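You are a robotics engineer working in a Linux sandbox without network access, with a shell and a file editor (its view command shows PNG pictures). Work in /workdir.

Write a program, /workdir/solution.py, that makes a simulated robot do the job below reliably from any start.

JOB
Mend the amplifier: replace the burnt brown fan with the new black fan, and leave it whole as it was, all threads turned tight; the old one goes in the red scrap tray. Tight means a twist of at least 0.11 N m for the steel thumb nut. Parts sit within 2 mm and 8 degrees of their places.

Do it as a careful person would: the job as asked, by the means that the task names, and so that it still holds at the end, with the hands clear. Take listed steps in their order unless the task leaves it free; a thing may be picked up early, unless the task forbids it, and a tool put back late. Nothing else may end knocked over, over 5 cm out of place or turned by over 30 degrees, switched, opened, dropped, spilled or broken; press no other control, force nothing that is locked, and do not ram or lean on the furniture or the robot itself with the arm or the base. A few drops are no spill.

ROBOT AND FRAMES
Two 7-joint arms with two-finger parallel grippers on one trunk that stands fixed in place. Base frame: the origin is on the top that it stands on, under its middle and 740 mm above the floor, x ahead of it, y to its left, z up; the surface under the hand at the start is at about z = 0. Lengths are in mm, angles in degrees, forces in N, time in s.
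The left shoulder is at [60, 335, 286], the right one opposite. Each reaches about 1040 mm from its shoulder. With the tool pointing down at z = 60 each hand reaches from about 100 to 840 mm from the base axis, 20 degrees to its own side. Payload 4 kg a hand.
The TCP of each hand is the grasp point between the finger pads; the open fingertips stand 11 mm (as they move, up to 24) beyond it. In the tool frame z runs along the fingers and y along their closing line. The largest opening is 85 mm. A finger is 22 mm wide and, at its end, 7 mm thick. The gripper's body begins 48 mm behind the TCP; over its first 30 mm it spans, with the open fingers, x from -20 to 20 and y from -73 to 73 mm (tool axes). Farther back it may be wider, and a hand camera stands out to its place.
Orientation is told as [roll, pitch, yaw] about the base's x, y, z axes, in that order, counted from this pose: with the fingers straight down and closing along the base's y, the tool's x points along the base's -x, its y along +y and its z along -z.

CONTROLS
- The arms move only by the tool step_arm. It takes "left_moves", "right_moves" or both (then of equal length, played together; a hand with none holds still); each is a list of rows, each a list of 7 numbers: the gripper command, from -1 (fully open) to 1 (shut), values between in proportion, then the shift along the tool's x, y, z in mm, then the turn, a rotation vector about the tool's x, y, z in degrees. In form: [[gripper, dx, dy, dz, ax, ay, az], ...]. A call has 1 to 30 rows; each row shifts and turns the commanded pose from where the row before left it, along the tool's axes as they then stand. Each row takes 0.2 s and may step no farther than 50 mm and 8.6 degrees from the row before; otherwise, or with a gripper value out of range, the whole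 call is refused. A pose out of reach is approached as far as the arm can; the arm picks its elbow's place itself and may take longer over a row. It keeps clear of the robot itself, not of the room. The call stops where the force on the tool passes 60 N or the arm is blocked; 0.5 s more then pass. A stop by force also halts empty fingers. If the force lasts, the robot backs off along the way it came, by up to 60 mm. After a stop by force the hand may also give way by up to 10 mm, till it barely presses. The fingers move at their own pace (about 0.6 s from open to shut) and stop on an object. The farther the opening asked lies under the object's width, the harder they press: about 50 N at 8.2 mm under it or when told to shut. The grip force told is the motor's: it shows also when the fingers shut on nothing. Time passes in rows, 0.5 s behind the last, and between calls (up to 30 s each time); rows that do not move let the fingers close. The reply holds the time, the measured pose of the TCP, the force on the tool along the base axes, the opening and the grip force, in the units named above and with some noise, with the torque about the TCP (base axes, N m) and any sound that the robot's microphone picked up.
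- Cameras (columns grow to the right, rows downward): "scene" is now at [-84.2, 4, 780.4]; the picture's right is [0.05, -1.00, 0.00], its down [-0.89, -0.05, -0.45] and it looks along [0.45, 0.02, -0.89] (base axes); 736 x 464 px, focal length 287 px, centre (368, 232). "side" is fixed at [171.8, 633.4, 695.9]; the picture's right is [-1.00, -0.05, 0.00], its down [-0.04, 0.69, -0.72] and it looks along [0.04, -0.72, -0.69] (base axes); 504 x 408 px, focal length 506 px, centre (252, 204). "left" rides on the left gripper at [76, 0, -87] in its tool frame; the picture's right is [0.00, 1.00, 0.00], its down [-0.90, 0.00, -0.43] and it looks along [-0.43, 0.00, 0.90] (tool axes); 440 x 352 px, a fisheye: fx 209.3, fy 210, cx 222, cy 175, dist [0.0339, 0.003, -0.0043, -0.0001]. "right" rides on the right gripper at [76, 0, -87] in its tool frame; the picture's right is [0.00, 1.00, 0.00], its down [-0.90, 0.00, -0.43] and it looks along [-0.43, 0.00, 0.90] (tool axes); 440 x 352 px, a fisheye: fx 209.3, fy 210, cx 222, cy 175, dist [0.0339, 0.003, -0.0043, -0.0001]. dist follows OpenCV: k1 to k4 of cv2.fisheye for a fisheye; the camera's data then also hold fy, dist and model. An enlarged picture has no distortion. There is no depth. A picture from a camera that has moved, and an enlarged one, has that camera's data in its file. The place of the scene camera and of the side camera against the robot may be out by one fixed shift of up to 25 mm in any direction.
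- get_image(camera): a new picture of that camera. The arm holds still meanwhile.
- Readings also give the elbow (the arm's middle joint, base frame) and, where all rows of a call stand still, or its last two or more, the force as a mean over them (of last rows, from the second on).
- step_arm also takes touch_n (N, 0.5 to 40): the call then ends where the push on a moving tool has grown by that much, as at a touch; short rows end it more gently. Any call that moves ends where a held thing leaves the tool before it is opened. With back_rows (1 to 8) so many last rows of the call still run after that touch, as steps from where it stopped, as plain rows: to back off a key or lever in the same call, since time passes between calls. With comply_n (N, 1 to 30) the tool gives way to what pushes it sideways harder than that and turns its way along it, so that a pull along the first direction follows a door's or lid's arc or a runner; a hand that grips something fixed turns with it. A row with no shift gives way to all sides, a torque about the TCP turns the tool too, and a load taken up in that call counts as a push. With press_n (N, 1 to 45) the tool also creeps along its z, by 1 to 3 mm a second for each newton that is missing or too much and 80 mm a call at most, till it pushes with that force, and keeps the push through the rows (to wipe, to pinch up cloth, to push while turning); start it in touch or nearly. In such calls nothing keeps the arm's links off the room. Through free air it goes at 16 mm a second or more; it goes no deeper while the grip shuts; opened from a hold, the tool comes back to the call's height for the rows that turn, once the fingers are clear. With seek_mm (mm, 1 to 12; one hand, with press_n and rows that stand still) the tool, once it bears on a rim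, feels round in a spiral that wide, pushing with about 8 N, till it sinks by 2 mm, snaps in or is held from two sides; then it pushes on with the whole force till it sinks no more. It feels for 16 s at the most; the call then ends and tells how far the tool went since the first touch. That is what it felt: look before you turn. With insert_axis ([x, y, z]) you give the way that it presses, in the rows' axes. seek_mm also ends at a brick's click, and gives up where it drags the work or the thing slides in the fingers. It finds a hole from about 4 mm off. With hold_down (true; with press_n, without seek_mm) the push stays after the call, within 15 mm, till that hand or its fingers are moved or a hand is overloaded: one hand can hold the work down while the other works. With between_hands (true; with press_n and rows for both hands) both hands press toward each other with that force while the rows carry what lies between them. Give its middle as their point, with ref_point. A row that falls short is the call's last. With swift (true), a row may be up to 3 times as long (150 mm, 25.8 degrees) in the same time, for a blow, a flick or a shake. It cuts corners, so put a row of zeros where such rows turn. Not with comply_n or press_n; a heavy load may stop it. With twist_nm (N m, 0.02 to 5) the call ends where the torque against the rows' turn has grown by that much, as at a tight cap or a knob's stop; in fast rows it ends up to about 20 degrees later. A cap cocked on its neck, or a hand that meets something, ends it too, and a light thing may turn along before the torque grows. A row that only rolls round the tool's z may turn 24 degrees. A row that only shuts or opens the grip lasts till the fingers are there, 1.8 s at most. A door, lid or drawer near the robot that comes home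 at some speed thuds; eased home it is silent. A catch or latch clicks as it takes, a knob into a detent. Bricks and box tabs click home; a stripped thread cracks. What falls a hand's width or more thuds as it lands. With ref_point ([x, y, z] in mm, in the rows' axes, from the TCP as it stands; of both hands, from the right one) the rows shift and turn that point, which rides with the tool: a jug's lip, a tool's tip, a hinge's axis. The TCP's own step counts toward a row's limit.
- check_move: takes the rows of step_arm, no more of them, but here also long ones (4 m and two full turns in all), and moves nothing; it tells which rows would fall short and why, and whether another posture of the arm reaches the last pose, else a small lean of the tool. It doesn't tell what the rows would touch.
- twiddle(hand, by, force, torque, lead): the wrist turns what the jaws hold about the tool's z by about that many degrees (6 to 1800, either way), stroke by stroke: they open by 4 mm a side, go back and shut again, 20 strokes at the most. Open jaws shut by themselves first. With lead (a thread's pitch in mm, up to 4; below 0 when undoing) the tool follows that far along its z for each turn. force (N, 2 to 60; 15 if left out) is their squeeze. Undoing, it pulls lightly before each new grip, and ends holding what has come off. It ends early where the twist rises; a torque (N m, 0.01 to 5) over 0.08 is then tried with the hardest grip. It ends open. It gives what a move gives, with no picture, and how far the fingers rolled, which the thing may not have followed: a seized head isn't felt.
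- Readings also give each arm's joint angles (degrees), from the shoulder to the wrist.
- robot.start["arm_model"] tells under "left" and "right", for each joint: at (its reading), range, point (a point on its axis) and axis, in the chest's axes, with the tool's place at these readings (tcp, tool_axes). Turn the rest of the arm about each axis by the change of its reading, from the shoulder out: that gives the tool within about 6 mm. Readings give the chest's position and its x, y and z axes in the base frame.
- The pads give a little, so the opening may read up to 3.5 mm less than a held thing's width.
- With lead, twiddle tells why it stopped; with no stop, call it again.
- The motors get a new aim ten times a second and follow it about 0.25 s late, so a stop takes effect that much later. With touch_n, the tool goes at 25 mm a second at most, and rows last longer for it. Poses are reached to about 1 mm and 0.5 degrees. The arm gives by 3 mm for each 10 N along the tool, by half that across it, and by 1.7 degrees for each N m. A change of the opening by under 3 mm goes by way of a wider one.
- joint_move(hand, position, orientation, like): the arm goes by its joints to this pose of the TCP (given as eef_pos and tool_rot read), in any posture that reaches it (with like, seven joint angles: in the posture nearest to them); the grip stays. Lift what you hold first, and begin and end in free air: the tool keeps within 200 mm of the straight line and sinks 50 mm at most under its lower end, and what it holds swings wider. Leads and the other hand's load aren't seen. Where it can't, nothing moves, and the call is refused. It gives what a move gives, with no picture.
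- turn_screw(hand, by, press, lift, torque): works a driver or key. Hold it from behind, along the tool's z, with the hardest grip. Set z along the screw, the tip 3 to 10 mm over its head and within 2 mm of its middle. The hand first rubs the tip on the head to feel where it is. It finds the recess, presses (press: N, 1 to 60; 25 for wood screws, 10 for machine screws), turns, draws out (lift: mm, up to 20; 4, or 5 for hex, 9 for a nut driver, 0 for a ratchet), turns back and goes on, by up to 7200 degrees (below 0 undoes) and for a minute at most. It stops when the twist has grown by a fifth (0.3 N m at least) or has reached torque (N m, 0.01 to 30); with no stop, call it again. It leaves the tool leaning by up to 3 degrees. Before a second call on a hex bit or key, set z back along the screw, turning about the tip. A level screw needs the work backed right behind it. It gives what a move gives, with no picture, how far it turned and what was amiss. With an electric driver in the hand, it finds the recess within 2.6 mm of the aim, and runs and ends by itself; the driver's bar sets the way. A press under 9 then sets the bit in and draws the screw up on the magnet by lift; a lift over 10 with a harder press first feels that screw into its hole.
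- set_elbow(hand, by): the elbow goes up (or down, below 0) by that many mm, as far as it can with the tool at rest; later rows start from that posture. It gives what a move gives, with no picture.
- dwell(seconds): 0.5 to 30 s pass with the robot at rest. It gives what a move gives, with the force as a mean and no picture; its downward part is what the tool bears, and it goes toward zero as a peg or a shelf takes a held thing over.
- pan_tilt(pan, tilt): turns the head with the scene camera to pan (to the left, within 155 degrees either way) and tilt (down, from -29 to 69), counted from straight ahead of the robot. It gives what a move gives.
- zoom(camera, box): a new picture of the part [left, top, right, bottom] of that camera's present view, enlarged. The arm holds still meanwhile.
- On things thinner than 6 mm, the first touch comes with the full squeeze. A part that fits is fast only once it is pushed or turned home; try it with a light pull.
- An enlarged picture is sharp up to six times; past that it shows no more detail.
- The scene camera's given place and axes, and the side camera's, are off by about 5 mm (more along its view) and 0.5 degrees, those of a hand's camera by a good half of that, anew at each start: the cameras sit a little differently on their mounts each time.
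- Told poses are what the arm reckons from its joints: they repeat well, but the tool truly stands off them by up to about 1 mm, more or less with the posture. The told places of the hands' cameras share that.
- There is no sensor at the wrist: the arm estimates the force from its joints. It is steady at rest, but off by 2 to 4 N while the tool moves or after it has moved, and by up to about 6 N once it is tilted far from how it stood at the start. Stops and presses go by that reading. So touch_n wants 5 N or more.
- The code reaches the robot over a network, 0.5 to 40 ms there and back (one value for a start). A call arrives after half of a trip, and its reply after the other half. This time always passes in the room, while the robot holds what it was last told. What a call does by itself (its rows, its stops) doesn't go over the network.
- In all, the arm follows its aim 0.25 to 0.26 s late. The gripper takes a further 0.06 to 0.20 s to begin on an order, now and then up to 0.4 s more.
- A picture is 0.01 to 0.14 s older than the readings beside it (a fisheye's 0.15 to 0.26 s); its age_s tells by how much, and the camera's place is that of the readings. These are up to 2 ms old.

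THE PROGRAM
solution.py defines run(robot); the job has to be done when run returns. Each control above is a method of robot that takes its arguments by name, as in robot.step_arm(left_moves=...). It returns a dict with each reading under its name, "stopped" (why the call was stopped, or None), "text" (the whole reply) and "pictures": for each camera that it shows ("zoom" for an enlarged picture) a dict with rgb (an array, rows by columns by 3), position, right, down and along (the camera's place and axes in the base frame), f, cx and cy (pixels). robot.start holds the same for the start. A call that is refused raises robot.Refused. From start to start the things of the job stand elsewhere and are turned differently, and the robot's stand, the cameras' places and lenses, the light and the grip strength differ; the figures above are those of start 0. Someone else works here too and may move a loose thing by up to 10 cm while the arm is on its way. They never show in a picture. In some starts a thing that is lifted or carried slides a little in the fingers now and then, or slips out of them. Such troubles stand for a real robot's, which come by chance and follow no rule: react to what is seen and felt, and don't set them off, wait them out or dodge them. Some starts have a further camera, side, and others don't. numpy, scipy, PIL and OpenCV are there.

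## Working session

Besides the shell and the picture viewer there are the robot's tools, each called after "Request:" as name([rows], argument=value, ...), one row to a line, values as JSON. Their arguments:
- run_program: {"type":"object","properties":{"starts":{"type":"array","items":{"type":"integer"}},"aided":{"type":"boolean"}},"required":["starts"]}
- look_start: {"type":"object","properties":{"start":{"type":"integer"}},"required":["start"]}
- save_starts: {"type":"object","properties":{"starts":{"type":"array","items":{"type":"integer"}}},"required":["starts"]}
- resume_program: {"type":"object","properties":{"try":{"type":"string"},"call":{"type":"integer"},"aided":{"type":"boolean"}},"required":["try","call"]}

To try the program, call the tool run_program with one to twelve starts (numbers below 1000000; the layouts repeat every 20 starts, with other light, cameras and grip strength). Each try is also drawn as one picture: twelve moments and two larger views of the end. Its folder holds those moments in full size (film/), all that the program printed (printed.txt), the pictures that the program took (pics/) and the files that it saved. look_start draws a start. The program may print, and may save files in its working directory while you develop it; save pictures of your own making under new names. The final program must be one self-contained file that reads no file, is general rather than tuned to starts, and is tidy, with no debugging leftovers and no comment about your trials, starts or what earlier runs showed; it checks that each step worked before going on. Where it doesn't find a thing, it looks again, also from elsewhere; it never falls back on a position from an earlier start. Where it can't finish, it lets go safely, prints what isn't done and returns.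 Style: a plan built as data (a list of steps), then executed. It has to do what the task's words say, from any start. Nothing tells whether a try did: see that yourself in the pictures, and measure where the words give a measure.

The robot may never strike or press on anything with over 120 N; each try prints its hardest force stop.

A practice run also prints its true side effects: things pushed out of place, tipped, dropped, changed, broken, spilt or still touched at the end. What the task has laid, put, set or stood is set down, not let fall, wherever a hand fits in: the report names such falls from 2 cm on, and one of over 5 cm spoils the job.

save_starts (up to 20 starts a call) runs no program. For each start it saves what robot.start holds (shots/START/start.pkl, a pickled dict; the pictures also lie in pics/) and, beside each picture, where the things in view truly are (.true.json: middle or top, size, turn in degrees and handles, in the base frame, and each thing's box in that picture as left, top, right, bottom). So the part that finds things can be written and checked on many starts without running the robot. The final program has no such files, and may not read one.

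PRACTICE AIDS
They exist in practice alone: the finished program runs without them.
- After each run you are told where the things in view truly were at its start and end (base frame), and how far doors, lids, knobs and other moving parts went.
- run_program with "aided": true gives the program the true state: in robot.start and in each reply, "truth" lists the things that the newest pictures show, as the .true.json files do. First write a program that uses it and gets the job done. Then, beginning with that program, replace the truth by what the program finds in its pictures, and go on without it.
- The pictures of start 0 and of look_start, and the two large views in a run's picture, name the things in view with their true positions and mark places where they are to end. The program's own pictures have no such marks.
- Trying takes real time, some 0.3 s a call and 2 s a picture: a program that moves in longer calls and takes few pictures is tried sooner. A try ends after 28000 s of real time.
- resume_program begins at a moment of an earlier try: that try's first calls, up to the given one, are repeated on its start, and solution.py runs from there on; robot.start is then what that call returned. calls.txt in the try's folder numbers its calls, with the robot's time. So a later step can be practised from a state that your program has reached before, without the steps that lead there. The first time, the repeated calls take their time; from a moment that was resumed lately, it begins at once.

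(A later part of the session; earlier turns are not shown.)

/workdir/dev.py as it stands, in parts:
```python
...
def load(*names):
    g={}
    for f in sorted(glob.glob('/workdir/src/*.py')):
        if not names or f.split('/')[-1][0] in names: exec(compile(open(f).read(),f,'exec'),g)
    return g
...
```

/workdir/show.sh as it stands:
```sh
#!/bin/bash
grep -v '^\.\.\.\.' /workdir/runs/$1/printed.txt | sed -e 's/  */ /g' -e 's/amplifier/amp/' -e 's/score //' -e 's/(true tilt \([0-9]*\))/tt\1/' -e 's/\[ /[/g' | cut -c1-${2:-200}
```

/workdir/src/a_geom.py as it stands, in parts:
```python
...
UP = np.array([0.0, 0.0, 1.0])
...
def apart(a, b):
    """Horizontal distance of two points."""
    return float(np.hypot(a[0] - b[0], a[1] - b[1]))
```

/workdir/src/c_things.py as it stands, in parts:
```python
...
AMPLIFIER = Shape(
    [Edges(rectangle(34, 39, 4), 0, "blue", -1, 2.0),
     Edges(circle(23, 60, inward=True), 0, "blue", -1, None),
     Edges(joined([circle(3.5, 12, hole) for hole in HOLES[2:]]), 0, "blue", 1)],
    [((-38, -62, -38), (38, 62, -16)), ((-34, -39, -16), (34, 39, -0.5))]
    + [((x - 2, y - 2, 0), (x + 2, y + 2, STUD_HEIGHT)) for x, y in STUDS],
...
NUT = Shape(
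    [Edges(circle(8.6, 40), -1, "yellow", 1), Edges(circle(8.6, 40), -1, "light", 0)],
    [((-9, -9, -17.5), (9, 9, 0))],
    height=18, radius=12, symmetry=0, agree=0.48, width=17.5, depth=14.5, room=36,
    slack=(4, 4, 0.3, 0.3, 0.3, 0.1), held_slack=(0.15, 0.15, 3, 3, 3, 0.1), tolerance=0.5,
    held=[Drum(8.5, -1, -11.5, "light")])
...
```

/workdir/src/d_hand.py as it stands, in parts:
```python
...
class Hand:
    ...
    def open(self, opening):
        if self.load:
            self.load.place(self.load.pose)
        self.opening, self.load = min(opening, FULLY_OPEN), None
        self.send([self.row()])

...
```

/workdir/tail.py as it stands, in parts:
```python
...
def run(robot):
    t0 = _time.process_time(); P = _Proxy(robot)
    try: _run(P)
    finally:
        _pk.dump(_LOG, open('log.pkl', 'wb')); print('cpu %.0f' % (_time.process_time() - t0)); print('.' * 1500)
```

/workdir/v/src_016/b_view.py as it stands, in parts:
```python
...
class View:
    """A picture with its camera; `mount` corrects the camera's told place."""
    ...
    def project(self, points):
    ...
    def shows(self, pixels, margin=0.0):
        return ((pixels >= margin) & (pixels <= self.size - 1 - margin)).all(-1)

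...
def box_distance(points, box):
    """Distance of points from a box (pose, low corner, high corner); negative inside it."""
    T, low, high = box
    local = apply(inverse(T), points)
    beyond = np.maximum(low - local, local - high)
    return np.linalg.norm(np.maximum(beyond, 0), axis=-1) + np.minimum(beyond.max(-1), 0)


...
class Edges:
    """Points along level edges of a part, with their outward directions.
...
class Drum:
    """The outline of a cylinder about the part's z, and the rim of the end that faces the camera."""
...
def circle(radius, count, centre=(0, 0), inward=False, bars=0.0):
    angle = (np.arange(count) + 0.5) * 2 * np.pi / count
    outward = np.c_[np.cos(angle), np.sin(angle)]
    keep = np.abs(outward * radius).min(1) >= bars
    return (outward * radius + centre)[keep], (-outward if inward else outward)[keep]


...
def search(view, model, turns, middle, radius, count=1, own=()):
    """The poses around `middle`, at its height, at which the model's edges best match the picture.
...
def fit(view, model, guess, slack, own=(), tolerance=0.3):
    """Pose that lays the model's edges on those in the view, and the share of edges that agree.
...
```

Request:
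run_program(starts=[0,10,14], aided=true)

```text
start 0: the program ran to its end; ended at 653 s after 351 calls; force stops 0; side effects: none; picture: runs/019_start0/film.png
truly, at the start (base frame, mm): new black fan middle [204.0, 251.0, 16.0], turned 114.0 degrees; grey fan guard middle [329.0, 20.0, 69.0], turned -90.0 degrees; steel thumb nut middle [309.0, 40.0, 82.0], turned -90.0 degrees; steel thumb nut middle [349.0, 0.0, 82.0], turned -90.0 degrees; burnt brown fan middle [329.0, 20.0, 55.0], turned -90.0 degrees; red scrap tray top [319.0, -195.0, 14.0], turned -90.0 degrees; red scrap tray middle [319.0, -194.0, 21.0], turned -90.0 degrees; amplifier heat sink middle [329.0, 20.0, 43.0], turned -90.0 degrees; beige work board middle [346.0, 70.0, 6.0], turned -82.0 degrees; red trackball ball middle [602.0, 366.0, 24.0], turned -6.0 degrees; small white dish middle [602.0, 366.0, 10.0], turned -6.0 degrees; folded teal t-shirt middle [330.0, -453.0, 29.0], turned -179.0 degrees
truly, at the end (base frame, mm): new black fan middle [331.0, 19.0, 55.0], turned 86.0 degrees; grey fan guard middle [331.0, 19.0, 69.0], turned -94.0 degrees; steel thumb nut middle [312.0, 40.0, 82.0], turned 178.0 degrees; steel thumb nut middle [349.0, -3.0, 82.0], turned 149.0 degrees; burnt brown fan middle [320.0, -192.0, 24.0], turned 180.0 degrees; red scrap tray top [319.0, -193.0, 14.0], turned -90.0 degrees; red scrap tray middle [319.0, -193.0, 21.0], turned -90.0 degrees; teal t-shirt middle [329.0, 518.0, 44.0], its own corners (two of the hem, then the upper outer ends) [[235.0, 510.0, 3.0], [339.0, 536.0, 2.0], [248.0, 392.0, 12.0], [260.0, 577.0, 1.0]], the middle of its top edge [438.0, 486.0, 4.0], 12% lying open; folded teal t-shirt middle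 [330.0, -453.0, 29.0], turned -179.0 degrees; folded teal t-shirt middle [334.0, -459.0, 9.0], turned 179.0 degrees; amplifier heat sink middle [331.0, 19.0, 43.0], turned -94.0 degrees; beige work board middle [346.0, 71.0, 6.0], turned -82.0 degrees; red trackball ball middle [602.0, 366.0, 24.0], turned -6.0 degrees; small white dish middle [602.0, 366.0, 10.0], turned -6.0 degrees; grey t-shirt middle [614.0, -449.0, 54.0], its own corners (two of the hem, then the upper outer ends) [[697.0, -487.0, 2.0], [672.0, -470.0, 2.0], [703.0, -400.0, 26.0], [692.0, -407.0, 1.0]], the middle of its top edge [584.0, -439.0, 88.0], 10% lying open
fingers rolled: 95.0 | strokes: 3 | stopped: the twist at the wrist rose to the torque asked for
  #326 630s second nut twiddle [100.    -2.29  24.1   44.9  -51.1  101.1   41.6   55.6  -38.5 ]
  #331 633s amplifier score 1.00 at [331.13  18.56  45.41] yaw -3.7 tilt 0.2 ERR [ 0.13 -0.44  0.41] yaw 0.3 (true tilt 0)
  #338 642s second nut proud -0.6
== look the work over  #338 642s
  #341 643s amplifier score 1.00 at [331.76  18.44  44.96] yaw -3.6 tilt 0.8 ERR [ 0.78 -0.57 -0.04] yaw 0.4 (true tilt 0)
  #342 643s guard score 0.95 at [331.37  18.75  72.99] yaw -3.7 tilt 0.3 ERR [ 0.39 -0.23 -0.01] yaw 0.3 (true tilt 0)
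  #345 646s scrap tray score 1.00 at [ 319.42 -192.51   30.8 ] yaw -0.0 tilt 3.7 ERR [ 0.55 -0.22 -1.18] yaw -0.0 (true tilt 3)
  #348 647s old fan score 0.98 at [ 320.21 -191.67   33.53] yaw -90.3 tilt 3.4 ERR [ 0.28 -0.25 -0.45] yaw -0.3 (true tilt 3)
The amplifier is mended.
  #350 651s set_elbow: right hand out of reach, approached as far as the arm can: row 1
cpu 29
............................................................................................................................................................................................................................................................................................................................................................................................................................................................................................................................................................................................................................................................................................................................................................................................................................................................................................................................................................................................................................................................................................................................................................................................................................................................................................................................................................................................................................................................................................................................................................

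start 10: the program ran to its end; ended at 517 s after 337 calls; force stops 0; side effects: none; picture: runs/019_start10/film.png
truly, at the start (base frame, mm): new black fan middle [390.0, 209.0, 20.0], turned 136.0 degrees; grey fan guard middle [329.0, -80.0, 69.0], turned -90.0 degrees; steel thumb nut middle [309.0, -60.0, 82.0], turned -90.0 degrees; steel thumb nut middle [349.0, -100.0, 82.0], turned -90.0 degrees; burnt brown fan middle [329.0, -80.0, 55.0], turned -90.0 degrees; red scrap tray top [319.0, -294.0, 14.0], turned -90.0 degrees; red scrap tray middle [319.0, -294.0, 21.0], turned -90.0 degrees; amplifier heat sink middle [329.0, -80.0, 43.0], turned -90.0 degrees; beige work board middle [374.0, -48.0, 6.0], turned -93.0 degrees; grey t-shirt middle [614.0, -548.0, 54.0], its own corners (two of the hem, then the upper outer ends) [[697.0, -587.0, 2.0], [673.0, -569.0, 2.0], [703.0, -500.0, 26.0], [692.0, -507.0, 1.0]], the middle of its top edge [584.0, -538.0, 88.0], 10% lying open; folded teal t-shirt middle [330.0, -553.0, 29.0], turned -179.0 degrees; folded teal t-shirt middle [334.0, -559.0, 9.0], turned 179.0 degrees; red trackball ball middle [566.0, 279.0, 24.0], turned -16.0 degrees
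truly, at the end (base frame, mm): new black fan middle [334.0, -78.0, 55.0], turned 84.0 degrees; grey fan guard middle [334.0, -78.0, 69.0], turned -96.0 degrees; steel thumb nut middle [212.0, -85.0, 9.0], turned 84.0 degrees; steel thumb nut middle [351.0, -100.0, 82.0], turned 117.0 degrees; burnt brown fan middle [319.0, -293.0, 24.0], turned 180.0 degrees; red scrap tray top [319.0, -293.0, 14.0], turned -90.0 degrees; teal t-shirt middle [329.0, 418.0, 44.0], its own corners (two of the hem, then the upper outer ends) [[235.0, 410.0, 3.0], [339.0, 436.0, 2.0], [248.0, 292.0, 12.0], [260.0, 477.0, 1.0]], the middle of its top edge [438.0, 386.0, 4.0], 12% lying open; amplifier heat sink middle [334.0, -78.0, 43.0], turned -96.0 degrees; red trackball ball middle [566.0, 279.0, 24.0], turned -16.0 degrees; beige work board middle [374.0, -47.0, 6.0], turned -93.0 degrees; small white dish middle [566.0, 279.0, 10.0], turned -16.0 degrees
 last pose from here)
  #330 513s check_move: right hand would fall short: row 3, 4, 5, 6 (row 3: the arm would meet the robot's body; short by 0.0 mm and 12.0 degrees; another posture of the arm reaches the last pose)
  #331 513s check_move: right hand would fall short: row 5, 6 (row 5: the arm would meet the robot's body; short by 46.0 mm and 8.0 degrees; no clear posture reaches the last pose from here; it does with the tool turned by [5.0, 30.0, 0.0] degrees about the base axes)
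  #332 513s check_move: right hand would fall short: row 2, 3, 4, 5, 6 (row 2: the arm would meet the robot's body; short by 0.0 mm and 17.0 degrees; another posture of the arm reaches the last pose)
Trying to screw the second nut tight: the right hand can't get there.
  #334 514s set_elbow: right hand out of reach, approached as far as the arm can: row 1
Not done: screw the second nut tight; look the work over.
  #336 516s set_elbow: right hand out of reach, approached as far as the arm can: row 1
cpu 27
............................................................................................................................................................................................................................................................................................................................................................................................................................................................................................................................................................................................................................................................................................................................................................................................................................................................................................................................................................................................................................................................................................................................................................................................................................................................................................................................................................................................................................................................................................................................................................

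start 14: the program ran to its end; ended at 646 s after 343 calls; force stops 0; side effects: none; picture: runs/019_start14/film.png
truly, at the start (base frame, mm): new black fan middle [384.0, 245.0, 17.0], turned -36.0 degrees; grey fan guard middle [329.0, 20.0, 69.0], turned -90.0 degrees; steel thumb nut middle [309.0, 40.0, 82.0], turned -90.0 degrees; steel thumb nut middle [349.0, 0.0, 82.0], turned -90.0 degrees; burnt brown fan middle [329.0, 20.0, 55.0], turned -90.0 degrees; red scrap tray top [319.0, -195.0, 14.0], turned -90.0 degrees; red scrap tray middle [319.0, -194.0, 21.0], turned -90.0 degrees; red trackball ball middle [601.0, 334.0, 24.0], turned 12.0 degrees; grey t-shirt middle [614.0, -448.0, 54.0], its own corners (two of the hem, then the upper outer ends) [[697.0, -487.0, 2.0], [673.0, -469.0, 2.0], [703.0, -400.0, 26.0], [692.0, -407.0, 1.0]], the middle of its top edge [584.0, -438.0, 88.0], 10% lying open; small white dish middle [601.0, 334.0, 10.0], turned 12.0 degrees; amplifier heat sink middle [329.0, 20.0, 43.0], turned -90.0 degrees; folded teal t-shirt middle [330.0, -453.0, 29.0], turned -179.0 degrees; teal t-shirt middle [328.0, 518.0, 44.0], its own corners (two of the hem, then the upper outer ends) [[235.0, 510.0, 3.0], [339.0, 536.0, 2.0], [248.0, 392.0, 12.0], [260.0, 577.0, 1.0]], the middle of its top edge [438.0, 486.0, 4.0], 12% lying open; folded teal t-shirt middle [334.0, -459.0, 9.0], turned 179.0 degrees; beige work board middle [363.0, 53.0, 6.0], turned -89.0 degrees
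truly, at the end (base frame, mm): new black fan middle [330.0, 21.0, 55.0], turned -91.0 degrees; grey fan guard middle [329.0, 20.0, 69.0], turned -91.0 degrees; steel thumb nut middle [310.0, 41.0, 82.0], turned 171.0 degrees; steel thumb nut middle [349.0, 0.0, 82.0], turned 154.0 degrees; burnt brown fan middle [320.0, -192.0, 24.0], turned -90.0 degrees; red scrap tray top [319.0, -193.0, 14.0], turned -90.0 degrees; red scrap tray middle [319.0, -193.0, 21.0], turned -90.0 degrees; teal t-shirt middle [328.0, 518.0, 44.0], its own corners (two of the hem, then the upper outer ends) [[235.0, 510.0, 3.0], [339.0, 536.0, 2.0], [248.0, 392.0, 12.0], [260.0, 577.0, 1.0]], the middle of its top edge [438.0, 486.0, 4.0], 12% lying open; folded teal t-shirt middle [330.0, -453.0, 29.0], turned -179.0 degrees; folded teal t-shirt middle [334.0, -459.0, 9.0], turned 179.0 degrees; amplifier heat sink middle [329.0, 20.0, 43.0], turned -91.0 degrees; beige work board middle [364.0, 54.0, 6.0], turned -89.0 degrees; red trackball ball middle [601.0, 334.0, 24.0], turned 12.0 degrees; grey t-shirt middle [614.0, -448.0, 54.0], its own corners (two of the hem, then the upper outer ends) [[697.0, -487.0, 2.0], [673.0, -469.0, 2.0], [703.0, -400.0, 26.0], [692.0, -407.0, 1.0]], the middle of its top edge [584.0, -438.0, 88.0], 10% lying open; small white dish middle [601.0, 334.0, 10.0], turned 12.0 degrees
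dle: fingers rolled: 94.0 | strokes: 3 | stopped: the twist at the wrist rose to the torque asked for
  #318 623s second nut twiddle [100.     3.75  23.2   45.7  -53.5  102.    44.3   56.   -35.2 ]
  #323 626s amplifier score 1.00 at [329.94  19.13  44.29] yaw -1.1 tilt 0.3 ERR [ 0.94 -0.88 -0.71] yaw -0.1 (true tilt 0)
  #330 634s second nut proud 0.3
== look the work over  #330 634s
  #333 636s amplifier score 1.00 at [329.46  20.35  44.58] yaw -1.0 tilt 0.4 ERR [ 0.47  0.34 -0.42] yaw 0.0 (true tilt 0)
  #334 636s guard score 0.95 at [328.97  20.29  72.65] yaw -0.9 tilt 0.2 ERR [-0.04  0.3  -0.35] yaw 0.1 (true tilt 0)
  #337 638s scrap tray score 1.00 at [ 319.85 -191.95   30.05] yaw 0.2 tilt 3.2 ERR [ 0.84  0.44 -1.93] yaw 0.2 (true tilt 3)
  #340 640s old fan score 0.98 at [ 320.06 -191.82   32.03] yaw 0.2 tilt 5.4 ERR [ 0.06 -0.76 -1.93] yaw 0.2 (true tilt 3)
The amplifier is mended.
  #342 644s set_elbow: right hand out of reach, approached as far as the arm can: row 1
cpu 28
.........................................................................................................................................................................................................................................................................................................................................................................................................................................................................................................................................................................................................................................................................................................................................................................................................................................................................................................................................................................................................................................................................................................................................................................................................................................................................................................................................................................................................................................................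...................................................................................................
```

```bash
cd /workdir; sed -i "s/print('.' \* 1500)/print('\\\\n' * 2000)/" tail.py; sed -i "s/grep -v '^\\\\.\\\\.\\\\.\\\\.'/grep -v -e '^\\\\.\\\\.\\\\.\\\\.' -e '^\$'/" show.sh; cat show.sh; tail -2 tail.py; ./show.sh 019_start10 190 | grep -v settle | sed -n '/fit the new fan/,$p' | head -60; ./show.sh 019_start10 190 | grep -n -e Trying -e "left the tool" | head
```

```text
#!/bin/bash
grep -v -e '^\.\.\.\.' -e '^$' /workdir/runs/$1/printed.txt | sed -e 's/  */ /g' -e 's/amplifier/amp/' -e 's/score //' -e 's/(true tilt \([0-9]*\))/tt\1/' -e 's/\[ /[/g' | cut -c1-${2:-200}
    finally:
        _pk.dump(_LOG, open('log.pkl', 'wb')); print('cpu %.0f' % (_time.process_time() - t0)); print('\n' * 2000)
== fit the new fan #161 301s
 #164 305s new fan 0.94 at [391.29 207.5 29.77] yaw -44.6 tilt 4.4 ERR [0.31 -0.73 -0.2 ] yaw -0.6 tt5
 #169 309s new fan 0.93 at [390.81 207.84 28.7 ] yaw -44.5 tilt 4.3 ERR [-0.23 -0.42 -1.27] yaw -0.5 tt5
 #177 318s amp 1.00 at [330.35 -80.79 44.26] yaw 0.4 tilt 0.4 ERR [0.34 0.22 -0.74] yaw 0.4 tt0
 #178 318s new fan HELD 0.79 at [278.17 -81.15 117.92] yaw -83.8 tilt 0.5 inhand [1.04 0.25 -9.98] [0.12 -0.4 ] ERR [0.08 -0.16 -2.08] yaw 0.2 tt0
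 #183 328s new fan short [0.62 -0.21 3.11]
 #184 328s new fan HELD 0.83 at [331. -81.09 63.72] yaw -89.3 tilt 0.1 inhand [1.03 0.33 -14.07] [0.32 -0.58] ERR [-0.02 -0.11 -1.28] yaw 0.7 tt0
 #189 332s amp 0.99 at [330.85 -80.69 44.4 ] yaw 0.4 tilt 0.7 ERR [0.82 0.31 -0.6 ] yaw 0.4 tt0
 #190 332s new fan 0.92 at [331.17 -80.9 64.47] yaw -89.6 tilt 0.0 ERR [0.16 0.1 -0.53] yaw 0.4 tt0
== put the guard back #190 332s
 #193 334s guard 1.00 at [433.06 -17.99 14.35] yaw 0.3 tilt 0.4 ERR [0.03 -0.99 -0.65] yaw 0.3 tt0
 #198 339s guard 0.99 at [432.64 -17.72 13.4 ] yaw 0.3 tilt 0.3 ERR [-0.39 -0.72 -1.6 ] yaw 0.3 tt0
 #206 348s amp 1.00 at [330.66 -80.62 44.63] yaw 0.4 tilt 0.4 ERR [0.65 0.38 -0.37] yaw 0.4 tt0
 #207 348s guard HELD 0.88 at [281.66 -81.29 115.62] yaw 6.1 tilt 0.2 inhand [-0.61 0.26 -14.29] [-0.21 -0.06] ERR [-0.34 -0.27 -0.38] yaw 0.1 tt0
 #211 355s guard short [-0.06 -0.04 -0.09]
 #216 359s amp 1.00 at [330.47 -80.61 44.54] yaw 0.4 tilt 0.3 ERR [0.46 0.39 -0.46] yaw 0.4 tt0
 #217 359s guard 0.96 at [330.35 -80.4 72.54] yaw 0.4 tilt 0.5 ERR [0.31 -0.38 -0.46] yaw 0.4 tt0
== screw the first nut tight #217 359s
 #220 361s first nut 0.72 at [332.55 40.68 24.17] yaw -11.5 tilt 0.0 ERR [0.55 0.68 -0.83] yaw -4.5 tt0
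 #238 383s amp 1.00 at [331. -80.08 44.71] yaw 0.4 tilt 0.5 ERR [1.01 0.91 -0.29] yaw 0.4 tt0
 #239 383s first nut HELD 0.96 at [360.33 -84.27 118.62] yaw -100.5 tilt 0.4 inhand [0.16 0.01 -10.88] [0.48 0.24] ERR [0.28 -0.23 0.62] yaw 25.5 tt0
 #244 390s first nut short [-0.06 -0.15 0.5 ]
 #262 481s twiddle: fingers rolled: 97.0 | strokes: 3 | stopped: the twist at the wrist rose to the torque asked for
 #262 481s first nut twiddle [100. -0.25 8.9 33. -40.7 116.5 31.9 42. -31.4 ]
 #267 484s amp 1.00 at [333.82 -78.21 44.64] yaw -6.5 tilt 0.4 ERR [-0.19 -0.21 -0.36] yaw -0.5 tt0
 #274 492s first nut proud -0.0
== screw the second nut tight #274 492s
 #277 494s second nut 0.40 at [212.57 -85.68 20.83] yaw -2.8 tilt 0.0 ERR [0.57 -0.68 2.83] yaw 3.2 tt0
 #283 496s second nut 0.38 at [213.26 -85.92 24.7 ] yaw -2.8 tilt 0.0 ERR [1.26 -0.92 6.7 ] yaw 3.2 tt0
 #289 500s second nut 0.41 at [212.95 -86.22 24.7 ] yaw -2.8 tilt 0.0 ERR [0.95 -1.22 6.7 ] yaw 3.2 tt0
 #295 503s second nut 0.44 at [213.5 -85.81 24.7 ] yaw -2.8 tilt 0.0 ERR [1.5 -0.81 6.7 ] yaw 3.2 tt0
 #299 505s check_move: right hand would fall short: row 5, 6 (row 5: the arm would meet the robot's body; short by 50.0 mm and 9.0 degrees; no clear posture reaches the last pose from here)
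 #300 505s check_move: right hand would fall short: row 3, 4, 5, 6 (row 3: the arm would meet the robot's body; short by 0.0 mm and 12.0 degrees; another posture of the arm reaches the last 
 #301 505s check_move: right hand would fall short: row 5, 6 (row 5: the arm would meet the robot's body; short by 46.0 mm and 8.0 degrees; no clear posture reaches the last pose from here; 
 #302 505s check_move: right hand would fall short: row 2, 3, 4, 5, 6 (row 2: the arm would meet the robot's body; short by 0.0 mm and 17.0 degrees; another posture of the arm reaches the la
Trying to screw the second nut tight: the right hand can't get there.
 #304 506s set_elbow: right hand out of reach, approached as far as the arm can: row 1
== screw the second nut tight #304 506s
 #305 506s check_move: right hand would fall short: row 5, 6 (row 5: the arm would meet the robot's body; short by 51.0 mm and 9.0 degrees; no clear posture reaches the last pose from here)
 #306 506s check_move: right hand would fall short: row 3, 4, 5, 6 (row 3: the arm would meet the robot's body; short by 0.0 mm and 12.0 degrees; another posture of the arm reaches the last 
 #307 506s check_move: right hand would fall short: row 5, 6 (row 5: the arm would meet the robot's body; short by 46.0 mm and 8.0 degrees; no clear posture reaches the last pose from here; 
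 #308 506s check_move: right hand would fall short: row 2, 3, 4, 5, 6 (row 2: the arm would meet the robot's body; short by 0.0 mm and 17.0 degrees; another posture of the arm reaches the la
Trying to screw the second nut tight: the right hand can't get there.
 #310 508s set_elbow: right hand out of reach, approached as far as the arm can: row 1
== screw the second nut tight #310 508s
 #311 508s check_move: right hand would fall short: row 5, 6 (row 5: the arm would meet the robot's body; short by 51.0 mm and 9.0 degrees; no clear posture reaches the last pose from here)
 #312 508s check_move: right hand would fall short: row 3, 4, 5, 6 (row 3: the arm would meet the robot's body; short by 0.0 mm and 12.0 degrees; another posture of the arm reaches the last 
 #313 508s check_move: right hand would fall short: row 5, 6 (row 5: the arm would meet the robot's body; short by 46.0 mm and 8.0 degrees; no clear posture reaches the last pose from here; 
 #314 508s check_move: right hand would fall short: row 2, 3, 4, 5, 6 (row 2: the arm would meet the robot's body; short by 0.0 mm and 17.0 degrees; another posture of the arm reaches the la
Trying to screw the second nut tight: the right hand can't get there.
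 #316 510s set_elbow: right hand out of reach, approached as far as the arm can: row 1
== screw the second nut tight #316 510s
 #317 510s check_move: right hand would fall short: row 5, 6 (row 5: the arm would meet the robot's body; short by 51.0 mm and 9.0 degrees; no clear posture reaches the last pose from here)
 #318 510s check_move: right hand would fall short: row 3, 4, 5, 6 (row 3: the arm would meet the robot's body; short by 0.0 mm and 12.0 degrees; another posture of the arm reaches the last 
 #319 510s check_move: right hand would fall short: row 5, 6 (row 5: the arm would meet the robot's body; short by 46.0 mm and 8.0 degrees; no clear posture reaches the last pose from here; 
 #320 510s check_move: right hand would fall short: row 2, 3, 4, 5, 6 (row 2: the arm would meet the robot's body; short by 0.0 mm and 17.0 degrees; another posture of the arm reaches the la
Trying to screw the second nut tight: the right hand can't get there.
 #322 511s set_elbow: right hand out of reach, approached as far as the arm can: row 1
== screw the second nut tight #322 511s
 #323 511s check_move: right hand would fall short: row 5, 6 (row 5: the arm would meet the robot's body; short by 51.0 mm and 9.0 degrees; no clear posture reaches the last pose from here)
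78:Trying to screw the second nut tight: the right hand can't get there.
85:Trying to screw the second nut tight: the right hand can't get there.
92:Trying to screw the second nut tight: the right hand can't get there.
99:Trying to screw the second nut tight: the right hand can't get there.
106:Trying to screw the second nut tight: the right hand can't get there.
113:Trying to screw the second nut tight: the right hand can't get there.
```

```bash
cd /workdir; for s in 0 14; do ./show.sh 019_start$s 150 | grep -e HELD -e short -e Trying -e twiddle -e proud -e 'nut [01]'; done
```

```text
 #52 128s first nut HELD 0.96 at [349.56 -0.02 120.17] yaw -0.6 tilt 0.0 inhand [-0. -0.02 -10.43] [0.02 -0.22] ERR [1.56 -0.02 -1.83] yaw 7.4 tt1
 #63 140s first nut 0.76 at [326.82 140.55 24.47] yaw -0.6 tilt 0.0 ERR [0.82 0.55 -0.53] yaw 7.4 tt0
 #92 233s second nut HELD 0.82 at [311.55 39.29 122.07] yaw 6.2 tilt 0.6 inhand [-0.01 -0.01 -9.13] [-0.48 0.02] ERR [0.51 0.21 1.07] yaw 9.2 tt1
 #103 245s second nut 0.91 at [275.13 126.29 26.66] yaw 6.4 tilt 0.0 ERR [0.12 1.29 1.66] yaw 9.4 tt0
 #116 256s guard HELD 0.96 at [330.17 18.96 115.38] yaw -0.7 tilt 0.3 inhand [-0.64 -0.2 -15.72] [0.13 -0.4 ] ERR [0.18 -0.01 0.38] yaw 0.3 tt0
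 #146 287s old fan HELD 0.97 at [365.58 -213.7 120.84] yaw -31.7 tilt 0.6 inhand [-0.53 -0.09 -9.76] [0.39 -0.58] ERR [0.68 0.29 -0.16] yaw 0.3 tt0
 #162 303s check_move: right hand would fall short: row 5 (row 5: the arm would meet the other arm; short by 3.0 mm and 2.0 degrees; another posture o
 #177 319s new fan HELD 0.82 at [379.47 18.93 121.73] yaw -5.9 tilt 0.4 inhand [-0.76 -0.08 -8.67] [0.19 0.35] ERR [0.45 -0. -0.27] yaw 0.1 tt1
 #182 329s new fan short [-0.07 -0.07 -0.38]
 #206 350s guard HELD 0.93 at [381.93 17.99 116.53] yaw -5.7 tilt 0.6 inhand [0.08 -0.15 -14.57] [-0.4 0.14] ERR [-0.09 -0.05 0.53] yaw 0.3 tt1
 #211 358s guard short [-0.07 0.42 -0.27]
 #220 363s first nut 0.75 at [327.31 140.18 24.47] yaw -0.6 tilt 0.0 ERR [1.31 0.18 -0.53] yaw 7.4 tt0
 #237 384s first nut HELD 0.96 at [361.26 20.53 122.2 ] yaw 90.0 tilt 0.5 inhand [0.12 -0.01 -8.8 ] [-0.03 0.13] ERR [0.29 0.46 1.2 ] yaw 8.0 tt0
 #241 390s first nut short [0.02 0.84 2.78]
 #242 390s first nut HELD 0.84 at [351.38 -0.14 98.74] yaw 88.6 tilt 0.4 inhand [0.11 -0.02 -8.96] [0.02 0.04] ERR [-0.57 -0.15 0.74] yaw 8.6 tt0
Trying to screw the first nut tight: the first nut didn't find its stud.
 #248 395s first nut HELD 0.87 at [361.33 20.7 121.82] yaw 89.9 tilt 0.1 inhand [0.12 -0.02 -8.78] [-0.01 0.02] ERR [0.35 0.71 1.82] yaw 7.9 tt1
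 #253 402s first nut short [0.34 -1.18 0.7 ]
 #271 495s twiddle: fingers rolled: 94.0 | strokes: 3 | stopped: the twist at the wrist rose to the torque asked for
 #271 495s first nut twiddle [100. 1.55 16. 44.1 -51.5 103. 41.6 54.5 -35.1 ]
 #283 507s first nut proud -0.7
 #286 508s second nut 0.95 at [274.69 127.01 26.65] yaw 6.4 tilt 0.0 ERR [-0.31 1.01 1.65] yaw 9.4 tt0
 #303 530s second nut HELD 1.00 at [362.21 20.06 121.91] yaw 89.7 tilt 0.3 inhand [0.21 -0.01 -8.89] [0.04 0.28] ERR [0.17 0.03 0.91] yaw -20.3 tt1
 #308 538s second nut short [-0.55 -0.52 0.18]
 #326 630s twiddle: fingers rolled: 95.0 | strokes: 3 | stopped: the twist at the wrist rose to the torque asked for
 #326 630s second nut twiddle [100. -2.29 24.1 44.9 -51.1 101.1 41.6 55.6 -38.5 ]
 #338 642s second nut proud -0.6
 #54 130s first nut HELD 0.94 at [349.19 0.12 118.86] yaw -0.7 tilt 0.3 inhand [-0.01 0.02 -10.84] [0.33 -0.03] ERR [1.2 0.17 -2.14] yaw 5.3 tt0
 #65 142s first nut 0.71 at [325.03 140.31 23.06] yaw -0.7 tilt 0.0 ERR [0.03 0.31 -1.94] yaw 5.3 tt0
 #96 238s second nut HELD 0.81 at [309.35 39.23 121.2 ] yaw 5.9 tilt 0.8 inhand [0. 0.01 -8.3 ] [0.31 0.38] ERR [-0.76 0.3 1.2 ] yaw 7.9 tt0
 #107 251s second nut 0.60 at [207.96 19.43 19.39] yaw 5.9 tilt 0.0 ERR [-0.04 -0.57 1.39] yaw 8.9 tt0
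 #122 264s guard HELD 0.96 at [329.43 19.32 114.08] yaw 0.5 tilt 0.3 inhand [0.36 0.25 -15.52] [-0.19 -0.24] ERR [-0.56 0.3 -0.92] yaw -0.5 tt0
 #156 297s old fan HELD 0.93 at [299.3 -239.57 118.12] yaw -30.8 tilt 0.6 inhand [-0.25 0.31 -11.58] [0.04 -0.47] ERR [0.27 0.33 -0.88] yaw 0.2 tt0
 #185 327s new fan HELD 0.80 at [330.61 -31.72 120.85] yaw -93.8 tilt 0.7 inhand [1.3 0.43 -9.45] [-0.52 -0.23] ERR [0.48 -0.75 -1.15] yaw 0.2 tt1
 #188 335s new fan short [0.22 0.05 -1.25]
 #213 357s guard HELD 0.90 at [377.4 20.21 115.34] yaw -3.8 tilt 0.4 inhand [-0.02 0.26 -14.06] [-0.03 -0.28] ERR [-0.58 0.2 -0.66] yaw 0.2 tt0
 #217 364s guard short [0.55 0.13 -0.16]
 #226 369s first nut 0.76 at [325.6 141.2 23.06] yaw -0.7 tilt 0.0 ERR [0.6 1.2 -1.94] yaw 5.3 tt0
 #243 390s first nut HELD 0.93 at [358.03 21.52 119.84] yaw 90.1 tilt 0.5 inhand [-0.39 0.02 -9.86] [0.49 0.14] ERR [0.02 -0.41 -0.16] yaw 6.1 tt0
 #246 396s first nut short [0.44 -0.11 0.02]
 #264 488s twiddle: fingers rolled: 94.0 | strokes: 3 | stopped: the twist at the wrist rose to the torque asked for
 #264 488s first nut twiddle [100. 4.98 18. 42.8 -48.4 103.3 39.7 52.9 -30.4 ]
 #276 499s first nut proud 0.2
 #279 501s second nut 0.79 at [207.25 20.31 19.39] yaw 5.9 tilt 0.0 ERR [-0.75 0.31 1.39] yaw 8.9 tt0
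 #296 523s second nut HELD 0.93 at [361.14 22.23 121. ] yaw 90.0 tilt 0.5 inhand [0.12 0.01 -9. ] [0.39 0.17] ERR [0.13 0.31 0. ] yaw -8.0 tt0
 #300 529s second nut short [-0.32 -0.47 0.48]
 #318 623s twiddle: fingers rolled: 94.0 | strokes: 3 | stopped: the twist at the wrist rose to the torque asked for
 #318 623s second nut twiddle [100. 3.75 23.2 45.7 -53.5 102. 44.3 56. -35.2 ]
 #330 634s second nut proud 0.3
```

```bash
cd /workdir; cat mont.py; cat > t6.py <<'E'
import sys,pickle,glob
from dev import *
g=load('a','b','c')
L=[]
for r in sys.argv[1:]:
    for f in sorted(glob.glob('runs/%s/log.pkl'%r)):
        for e in pickle.load(open(f,'rb')):
            if 'nut' in e['name'] and e['held'] is None: L.append((f.split('/')[1],e))
ims=[]
for r,e in L:
    im=np.asarray(e['pic']['rgb'])[:,:,::-1].copy()
    im=cv2.resize(im,(200,200),interpolation=cv2.INTER_AREA)
    cv2.putText(im,'%s %.2f'%(r[4:],e['score']),(2,14),0,0.45,(0,0,255),1); ims.append(im)
print(len(ims))
while len(ims)%6: ims.append(0*ims[0])
cv2.imwrite('v/nuts.png',np.vstack([np.hstack(ims[i:i+6]) for i in range(0,min(len(ims),30),6)]))
E
python3 t6.py '019*'
```

```text
import sys,cv2,numpy as np
def mont(ims,out,cols=3,h=None):
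    ims=[cv2.imread(i) if isinstance(i,str) else i for i in ims]
    if h: ims=[cv2.resize(i,(int(i.shape[1]*h/i.shape[0]),h),interpolation=cv2.INTER_AREA if h<i.shape[0] else cv2.INTER_CUBIC) for i in ims]
    H=max(i.shape[0] for i in ims);W=max(i.shape[1] for i in ims)
    rows=(len(ims)+cols-1)//cols
    m=np.zeros((rows*H,cols*W,3),np.uint8)
    for k,i in enumerate(ims): m[k//cols*H:k//cols*H+i.shape[0],k%cols*W:k%cols*W+i.shape[1]]=i
    cv2.imwrite(out,m)
if __name__=='__main__':
    mont(sys.argv[3:],sys.argv[1],int(sys.argv[2]))
15
```

View /workdir/v/nuts.png

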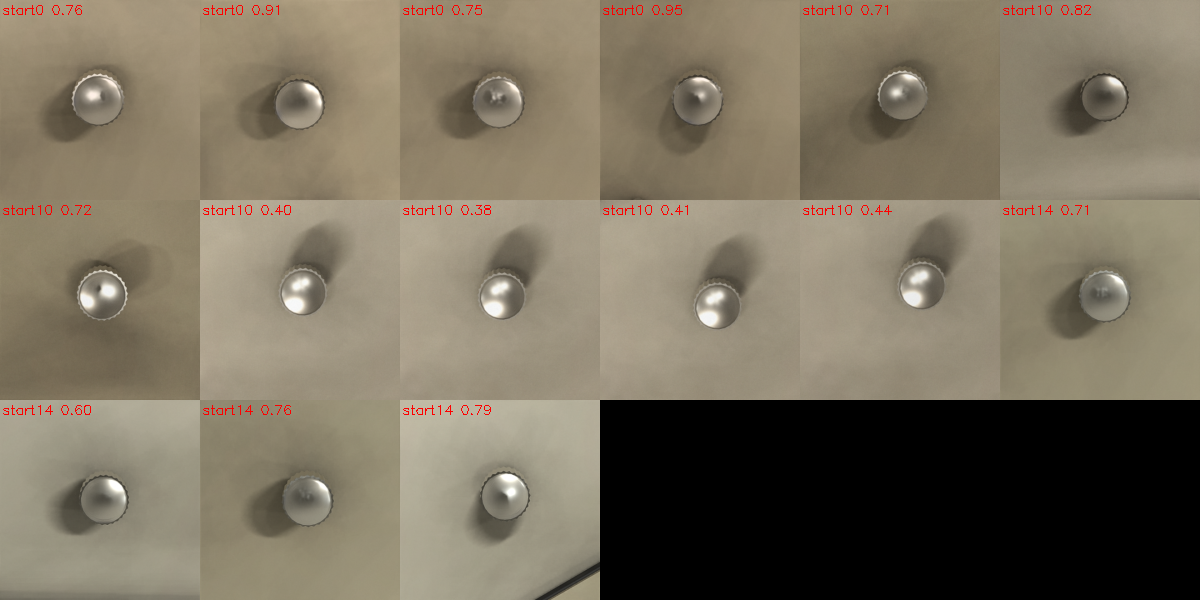

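```bash
cd /workdir; cat > t7.py <<'E'
import sys,pickle,glob
from dev import *
g=load('a','b','c'); globals().update({k:v for k,v in g.items() if not k.startswith('__')})
L=[]
for r in ('015*','016*','019*'):
    for f in sorted(glob.glob('runs/%s/log.pkl'%r)):
        for e in pickle.load(open(f,'rb')):
            if 'nut' in e['name'] and e['held'] is None and e['truth']: L.append((f.split('/')[1],e))
models={'old':NUT.edges,'light8.6':[Edges(circle(8.6,40),-1,'light',0)],'light8.3':[Edges(circle(8.3,40),-1,'light',0)],'drum':[Drum(8.5,-1,-11.5,'light')],
 'rim':[Edges(circle(8.1,40),-1,'light',-1),Edges(circle(8.8,40),-1,'light',0)]}
res={k:{'t':[],'w':[],'f':[]} for k in models}
for r,e in L:
    v=View(e['pic'],e['mount'],e['hidden']); c=np.array(e['truth']['centre'])+9*UP; ex=e['expected'][:3,3]
    true=apart(c,ex)<15 and c[2]<40
    if v.eye[2]<180: continue
    for k,m in models.items():
        for kind,z in ((('t',c[2]),('w',43-c[2])) if true else (('f',25.),)):
            mid=np.r_[ex[:2],z]
            fits=[fit(v,m,T,NUT.slack,(),0.5) for _,T in search(v,m,[np.eye(3)],mid,22,2)]
            T,s=max(fits,key=lambda p:p[1],default=(None,0))
            res[k][kind].append((s,apart(T[:3,3],c) if T is not None else 99))
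for k in models:
    for kind in 'twf':
        a=np.array(res[k][kind]); print(k,kind,len(a),'score pct',np.percentile(a[:,0],[0,5,25,50,75,95,100]),'err',np.percentile(a[:,1],[50,90,100]) if kind!='f' else '')
E
time python3 t7.py
```

```text
old t 81 score pct [0.41 0.5  0.72 0.79 0.84 0.89 0.95] err [1.04 1.95 2.72]
old w 81 score pct [0.31 0.42 0.59 0.62 0.69 0.75 0.8 ] err [2.09 3.18 4.26]
old f 124 score pct [0.   0.28 0.31 0.36 0.41 0.49 0.61] err 
light8.6 t 81 score pct [0.57 0.7  0.82 0.9  0.97 1.   1.  ] err [1.04 2.1  7.98]
light8.6 w 81 score pct [0.53 0.62 0.9  0.95 0.97 1.   1.  ] err [2.09 3.07 6.66]
light8.6 f 124 score pct [0.   0.33 0.45 0.53 0.6  0.7  0.8 ] err 
light8.3 t 81 score pct [0.72 0.88 0.95 0.97 1.   1.   1.  ] err [1.05 1.76 2.56]
light8.3 w 81 score pct [0.45 0.7  0.9  0.95 0.97 1.   1.  ] err [2.08 3.17 6.38]
light8.3 f 124 score pct [0.   0.35 0.45 0.53 0.6  0.72 0.8 ] err 
drum t 81 score pct [0.64 0.68 0.81 0.86 0.92 0.95 0.97] err [1.05 1.94 2.72]
drum w 81 score pct [0.53 0.62 0.79 0.85 0.88 0.92 0.99] err [2.05 3.16 4.26]
drum f 124 score pct [0.   0.39 0.44 0.52 0.58 0.67 0.82] err 
rim t 81 score pct [0.56 0.64 0.68 0.71 0.76 0.82 0.84] err [1.09 1.76 2.5 ]
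rim w 81 score pct [0.56 0.6  0.68 0.71 0.75 0.8  0.84] err [2.02 3.17 4.15]
rim f 124 score pct [0.   0.24 0.34 0.38 0.43 0.55 0.66] err 
real	0m52.724s
user	0m52.442s
sys	0m0.443s
```

```bash
cd /workdir; ls runs/019_start10/pics | head -30 | tr '\n' ' '; echo; head -c 600 runs/019_start10/calls.txt; f=$(ls runs/019_start10/pics/*right*.json | head -1); cat $f | head -c 700
```

```text
000_left.json 000_left.png 000_right.json 000_right.png 000_scene.json 000_scene.png 000_side.json 000_side.png 001_scene.json 001_scene.png 005_right.json 005_right.png 009_zoom.json 009_zoom.png 011_zoom.json 011_zoom.png 015_zoom.json 015_zoom.png 019_zoom.json 019_zoom.png 022_zoom.json 022_zoom.png 033_zoom.json 033_zoom.png 037_zoom.json 037_zoom.png 068_zoom.json 068_zoom.png 070_zoom.json 070_zoom.png 
1 0.1 s get_image
2 5.2 s joint_move
3 9.2 s joint_move
4 9.2 s get_image
5 13.3 s check_move
6 14.4 s step_arm
7 14.4 s zoom
8 16.3 s step_arm
9 16.3 s zoom
10 19.4 s step_arm
11 20.3 s step_arm
12 20.3 s zoom
13 23.5 s step_arm
14 24.4 s step_arm
15 24.4 s zoom
16 27.7 s step_arm
17 28.6 s step_arm
18 28.6 s zoom
19 31.1 s step_arm
20 31.1 s check_move
21 32.8 s step_arm
22 34.9 s step_arm
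23 38.2 s step_arm
24 39.3 s step_arm
25 39.3 s check_move
26 41.0 s step_arm
27 41.0 s zoom
28 43.0 s step_arm
29 44.1 s step_arm
30 44.1 s zoom
31 45.5 s step_arm
32 46.4 s step_arm
33 48.3 s step_arm
34{"position": [374.0, -304.4, 391.6], "right": [-0.0003, 1.0, 0.0009], "down": [0.9024, -0.0001, 0.4311], "along": [0.4311, 0.001, -0.9024], "f": 209.3, "cx": 222.0, "cy": 175.0, "fy": 210.0, "dist": [0.0339, 0.003, -0.0043, -0.0001], "model": "fisheye", "age_s": 0.218}
```

```bash
cd /workdir; cat > t8.py <<'E'
import sys,pickle,glob,json
from dev import *
from PIL import Image
g=load('a','b','c'); globals().update({k:v for k,v in g.items() if not k.startswith('__')})
light=Edges(circle(8.3,40),-1,'light',0)
models={'old':NUT.edges,'light':[light],'drum':[Drum(8.5,-1,-11.5,'light')],'l+d':[light,Drum(8.5,-1,-11.5,'light')]}
out={k:[] for k in models}
for d in sorted(glob.glob('runs/016*')+glob.glob('runs/019*')):
    L=pickle.load(open(d+'/log.pkl','rb'))
    nuts=[e for e in L if 'nut' in e['name'] and e['held'] is None and e['truth'] and e['truth']['centre'][2]<30 and apart(e['truth']['centre'],e['expected'][:3,3])<10]
    if len(nuts)<2: continue
    amp=[e for e in L if e['name']=='amplifier' and e['T'] is not None][3]['T']
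    W=sorted(glob.glob(d+'/pics/*_right.json'))[1:]
    for f,known in zip(W[2:4],(nuts[:1],nuts[:2])):
        p=json.load(open(f)); p['rgb']=np.array(Image.open(f[:-4]+'png').convert('RGB'))
        v=View(p,nuts[0]['mount'])
        for e in known:
            c=np.array(e['truth']['centre'])+9*UP
            if not v.shows(v.project(c),15): continue
            for k,m in models.items():
                F=search(v,m,[np.eye(3)],np.r_[amp[:2,3],25],170,14)
                F=[(s,T) for s,T in F if all(box_distance(T[:3,3]-UP,(amp,*b))>2 for b in AMPLIFIER.solids) and not any(apart(T[:3,3],o['truth']['centre'])<10 for o in known if o is not e)]
                r=[(i,s) for i,(s,T) in enumerate(F) if apart(T[:3,3],c)<9]
                out[k].append(r[0] if r else (99,0))
for k in out: print(k,[r for r,s in out[k]],np.percentile([s for r,s in out[k]],[10,25,50]))
E
time python3 t8.py
```

```text
old [0, 0, 99, 0, 0, 0, 0, 0, 0, 4, 0, 0, 0, 0, 99, 0, 0, 0, 0, 0, 0, 0, 0, 99, 0, 1, 0, 0, 0, 99, 1, 0, 0, 0, 0, 99, 0, 0, 0, 0, 0, 0, 0, 0, 0] [0.12 0.34 0.37]
light [0, 0, 99, 0, 0, 0, 0, 0, 0, 1, 5, 1, 0, 0, 99, 1, 1, 1, 0, 0, 0, 0, 0, 99, 1, 4, 1, 0, 0, 99, 3, 3, 1, 1, 1, 99, 0, 0, 0, 0, 0, 0, 0, 1, 0] [0.15 0.46 0.52]
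drum [2, 0, 99, 0, 0, 0, 1, 0, 0, 7, 99, 3, 1, 1, 99, 1, 2, 3, 0, 0, 0, 0, 0, 99, 1, 4, 3, 1, 0, 99, 7, 5, 2, 99, 1, 99, 3, 1, 3, 0, 0, 0, 1, 3, 0] [0.   0.35 0.39]
l+d [0, 0, 99, 0, 0, 0, 0, 0, 0, 6, 99, 2, 0, 1, 99, 1, 1, 1, 0, 0, 0, 0, 0, 99, 1, 4, 2, 0, 0, 99, 4, 3, 1, 4, 1, 99, 0, 0, 1, 0, 0, 0, 0, 3, 0] [0.   0.39 0.43]
real	0m27.816s
user	0m26.173s
sys	0m1.944s
```

```bash
cd /workdir; ./show.sh 016_start10 190 | grep -v settle | grep -B5 -A6 "left the tool" | head -50; echo; for r in runs/016_start1 runs/016_start10 runs/019_start10; do ./show.sh ${r#runs/} 190 | grep HELD | sed -e 's/ at .*inhand/ inhand/' | cut -c1-110; echo; done
```

```text
 #139 289s old fan HELD 0.91 at [318.71 -293.77 119.72] yaw -33.1 tilt 0.5 inhand [-0.9 -0.48 -9.38] [0.26 -0.55] ERR [-0.3 -0.86 -0.28] yaw -0.1 tt0
 #149 302s old fan 0.98 at [319. -295.27 33.5 ] yaw -90.8 tilt 2.9 ERR [-0.05 -0.78 -0.48] yaw 0.2 tt3
== fit the new fan #149 302s
 #151 305s new fan 0.96 at [389.73 207.36 30.05] yaw -44.6 tilt 4.5 ERR [-0.26 0.15 0.08] yaw -0.6 tt5
 #155 310s new fan 0.92 at [389.91 207.17 29.85] yaw -44.5 tilt 4.3 ERR [-0.1 -0.07 -0.12] yaw -0.5 tt5
 #160 318s step_arm: heard: thud | stopped in row 9 (right hand): the held thing left the tool; the commanded pose is now the measured one
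Trying to fit the new fan: the new fan slipped out of the fingers.
== fit the new fan #160 318s
 #164 321s new fan 0.99 at [358.37 127.64 27.74] yaw -56.1 tilt 0.2 ERR [-0.65 -0.34 0.74] yaw -0.1 tt0
 #168 326s new fan 0.94 at [358.1 127.61 26.29] yaw -56.0 tilt 0.3 ERR [-0.95 -0.42 -0.71] yaw -0.0 tt0
 #174 335s amp 1.00 at [328.72 -82.45 44.88] yaw 0.8 tilt 0.2 ERR [-0.28 -0.44 -0.12] yaw -0.2 tt0
 #175 335s new fan HELD 0.82 at [278.62 -84.97 118.92] yaw -83.5 tilt 0.3 inhand [0.15 0.49 -9.58] [0.21 -0.38] ERR [-0.43 -0.98 -1.08] yaw -0.5 tt0

 #49 128s first nut HELD 0.96 inhand [-1.09 1.5 -10.69] [-0.2 0.37] ERR [0.86 1.28 -0.39] yaw 7.3 tt1
 #89 235s second nut HELD 0.90 inhand [1.34 1.45 -9.48] [-0.22 0.14] ERR [-0.18 0.61 0.62] yaw 10.1 tt0
 #110 258s guard HELD 0.90 inhand [0.88 1.32 -15.02] [0.64 -0.22] ERR [0.22 0.93 0.47] yaw -0.5 tt0
 #144 298s old fan HELD 0.87 inhand [0.21 0.92 -13. ] [0.16 0.12] ERR [-0.31 0.97 -0.51] yaw -0.2 tt1
 #167 329s new fan HELD 0.71 inhand [-0.36 -0.21 -8.79] [0.45 0.78] ERR [0.19 1.34 -0.29] yaw -0.3 tt0
 #189 355s guard HELD 0.86 inhand [0.46 -0.24 -18.09] [-0.02 0.45] ERR [0.39 0.45 0.51] yaw 0.1 tt0
 #212 381s first nut HELD 0.67 inhand [-0.13 1.43 -18.13] [0.39 10.08] ERR [-0.17 1.2 -12.21] yaw 10.8 tt1
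 #213 381s first nut HELD 0.67 inhand [-0.13 1.44 -18.19] [0.65 10.23] ERR [-0.19 1.25 -12.27] yaw 10.8 tt1
 #234 408s first nut HELD 0.96 inhand [0.67 1.4 -8.57] [-0.01 -0.04] ERR [2.54 0.43 -3.18] yaw 11.3 tt0
 #280 550s second nut HELD 0.98 inhand [0.73 0.97 -9.81] [0.32 0.15] ERR [1.27 0.56 -1.11] yaw 10.3 tt0

 #50 127s first nut HELD 0.95 inhand [-0.97 -1.1 -10.61] [-0.11 0.26] ERR [0.89 -1.27 -1.31] yaw -5.3 tt0
 #88 231s second nut HELD 0.87 inhand [0.67 -1.07 -10.19] [0. 0.55] ERR [-0.41 -0.59 -0.29] yaw 7.1 tt1
 #112 258s guard HELD 0.96 inhand [-0.32 -0.55 -14.96] [0.44 -0.37] ERR [-0.82 -0.28 -0.56] yaw -0.2 tt0
 #139 289s old fan HELD 0.91 inhand [-0.9 -0.48 -9.38] [0.26 -0.55] ERR [-0.3 -0.86 -0.28] yaw -0.1 tt0
 #175 335s new fan HELD 0.82 inhand [0.15 0.49 -9.58] [0.21 -0.38] ERR [-0.43 -0.98 -1.08] yaw -0.5 tt0
 #198 363s guard HELD 0.85 inhand [-1.35 0.75 -13.86] [0.05 -0.16] ERR [-0.58 -0.22 -0.06] yaw 0.1 tt0
 #205 371s guard HELD 0.83 inhand [-1.58 0.43 -18.55] [-0.06 -1.83] ERR [-0.28 -0.36 -0.55] yaw -0.1 tt1
 #240 412s first nut HELD 0.87 inhand [-1.09 -1.3 -15.29] [0.11 1.46] ERR [-2.51 -0.51 2.71] yaw -7.7 tt0
 #247 419s first nut HELD 0.87 inhand [-0.66 -1.7 -15.68] [0.1 2.08] ERR [-2.12 -0.54 2.62] yaw -8.3 tt0
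 #254 425s first nut HELD 0.87 inhand [-0.55 -1.73 -16.08] [0.04 2.25] ERR [-2.05 -0.54 2.32] yaw -7.7 tt0
 #263 433s first nut HELD 0.89 inhand [-0.22 -1.59 -16.2 ] [-0.04 2.28] ERR [-1.73 -0.92 1.41] yaw -8.1 tt0
 #270 439s first nut HELD 0.92 inhand [-0.18 -1.63 -16.5 ] [-0.11 2.23] ERR [-1.33 -1.02 1.4 ] yaw -8.5 tt0
 #275 444s first nut HELD 0.87 inhand [0.01 -1.5 -17.15] [0.75 4.09] ERR [-0.91 -0.97 1.37] yaw -8.5 tt6

 #54 130s first nut HELD 0.98 inhand [0. 0.02 -9.72] [0.38 0.27] ERR [0.95 0.03 -1.02] yaw -4.6 tt0
 #94 233s second nut HELD 0.80 inhand [0. 0.01 -6.87] [-0.09 -0.17] ERR [-1.25 0.45 2.83] yaw 3.3 tt0
 #119 259s guard HELD 0.95 inhand [0.35 0.35 -15.12] [-0.06 -0.17] ERR [0.78 0.01 -0.42] yaw 0.4 tt0
 #149 288s old fan HELD 0.91 inhand [-0.17 0.28 -9.72] [0.14 -0.69] ERR [0.48 -1.09 -0.11] yaw -0.3 tt0
 #178 318s new fan HELD 0.79 inhand [1.04 0.25 -9.98] [0.12 -0.4 ] ERR [0.08 -0.16 -2.08] yaw 0.2 tt0
 #184 328s new fan HELD 0.83 inhand [1.03 0.33 -14.07] [0.32 -0.58] ERR [-0.02 -0.11 -1.28] yaw 0.7 tt0
 #207 348s guard HELD 0.88 inhand [-0.61 0.26 -14.29] [-0.21 -0.06] ERR [-0.34 -0.27 -0.38] yaw 0.1 tt0
 #239 383s first nut HELD 0.96 inhand [0.16 0.01 -10.88] [0.48 0.24] ERR [0.28 -0.23 0.62] yaw 25.5 tt0
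```

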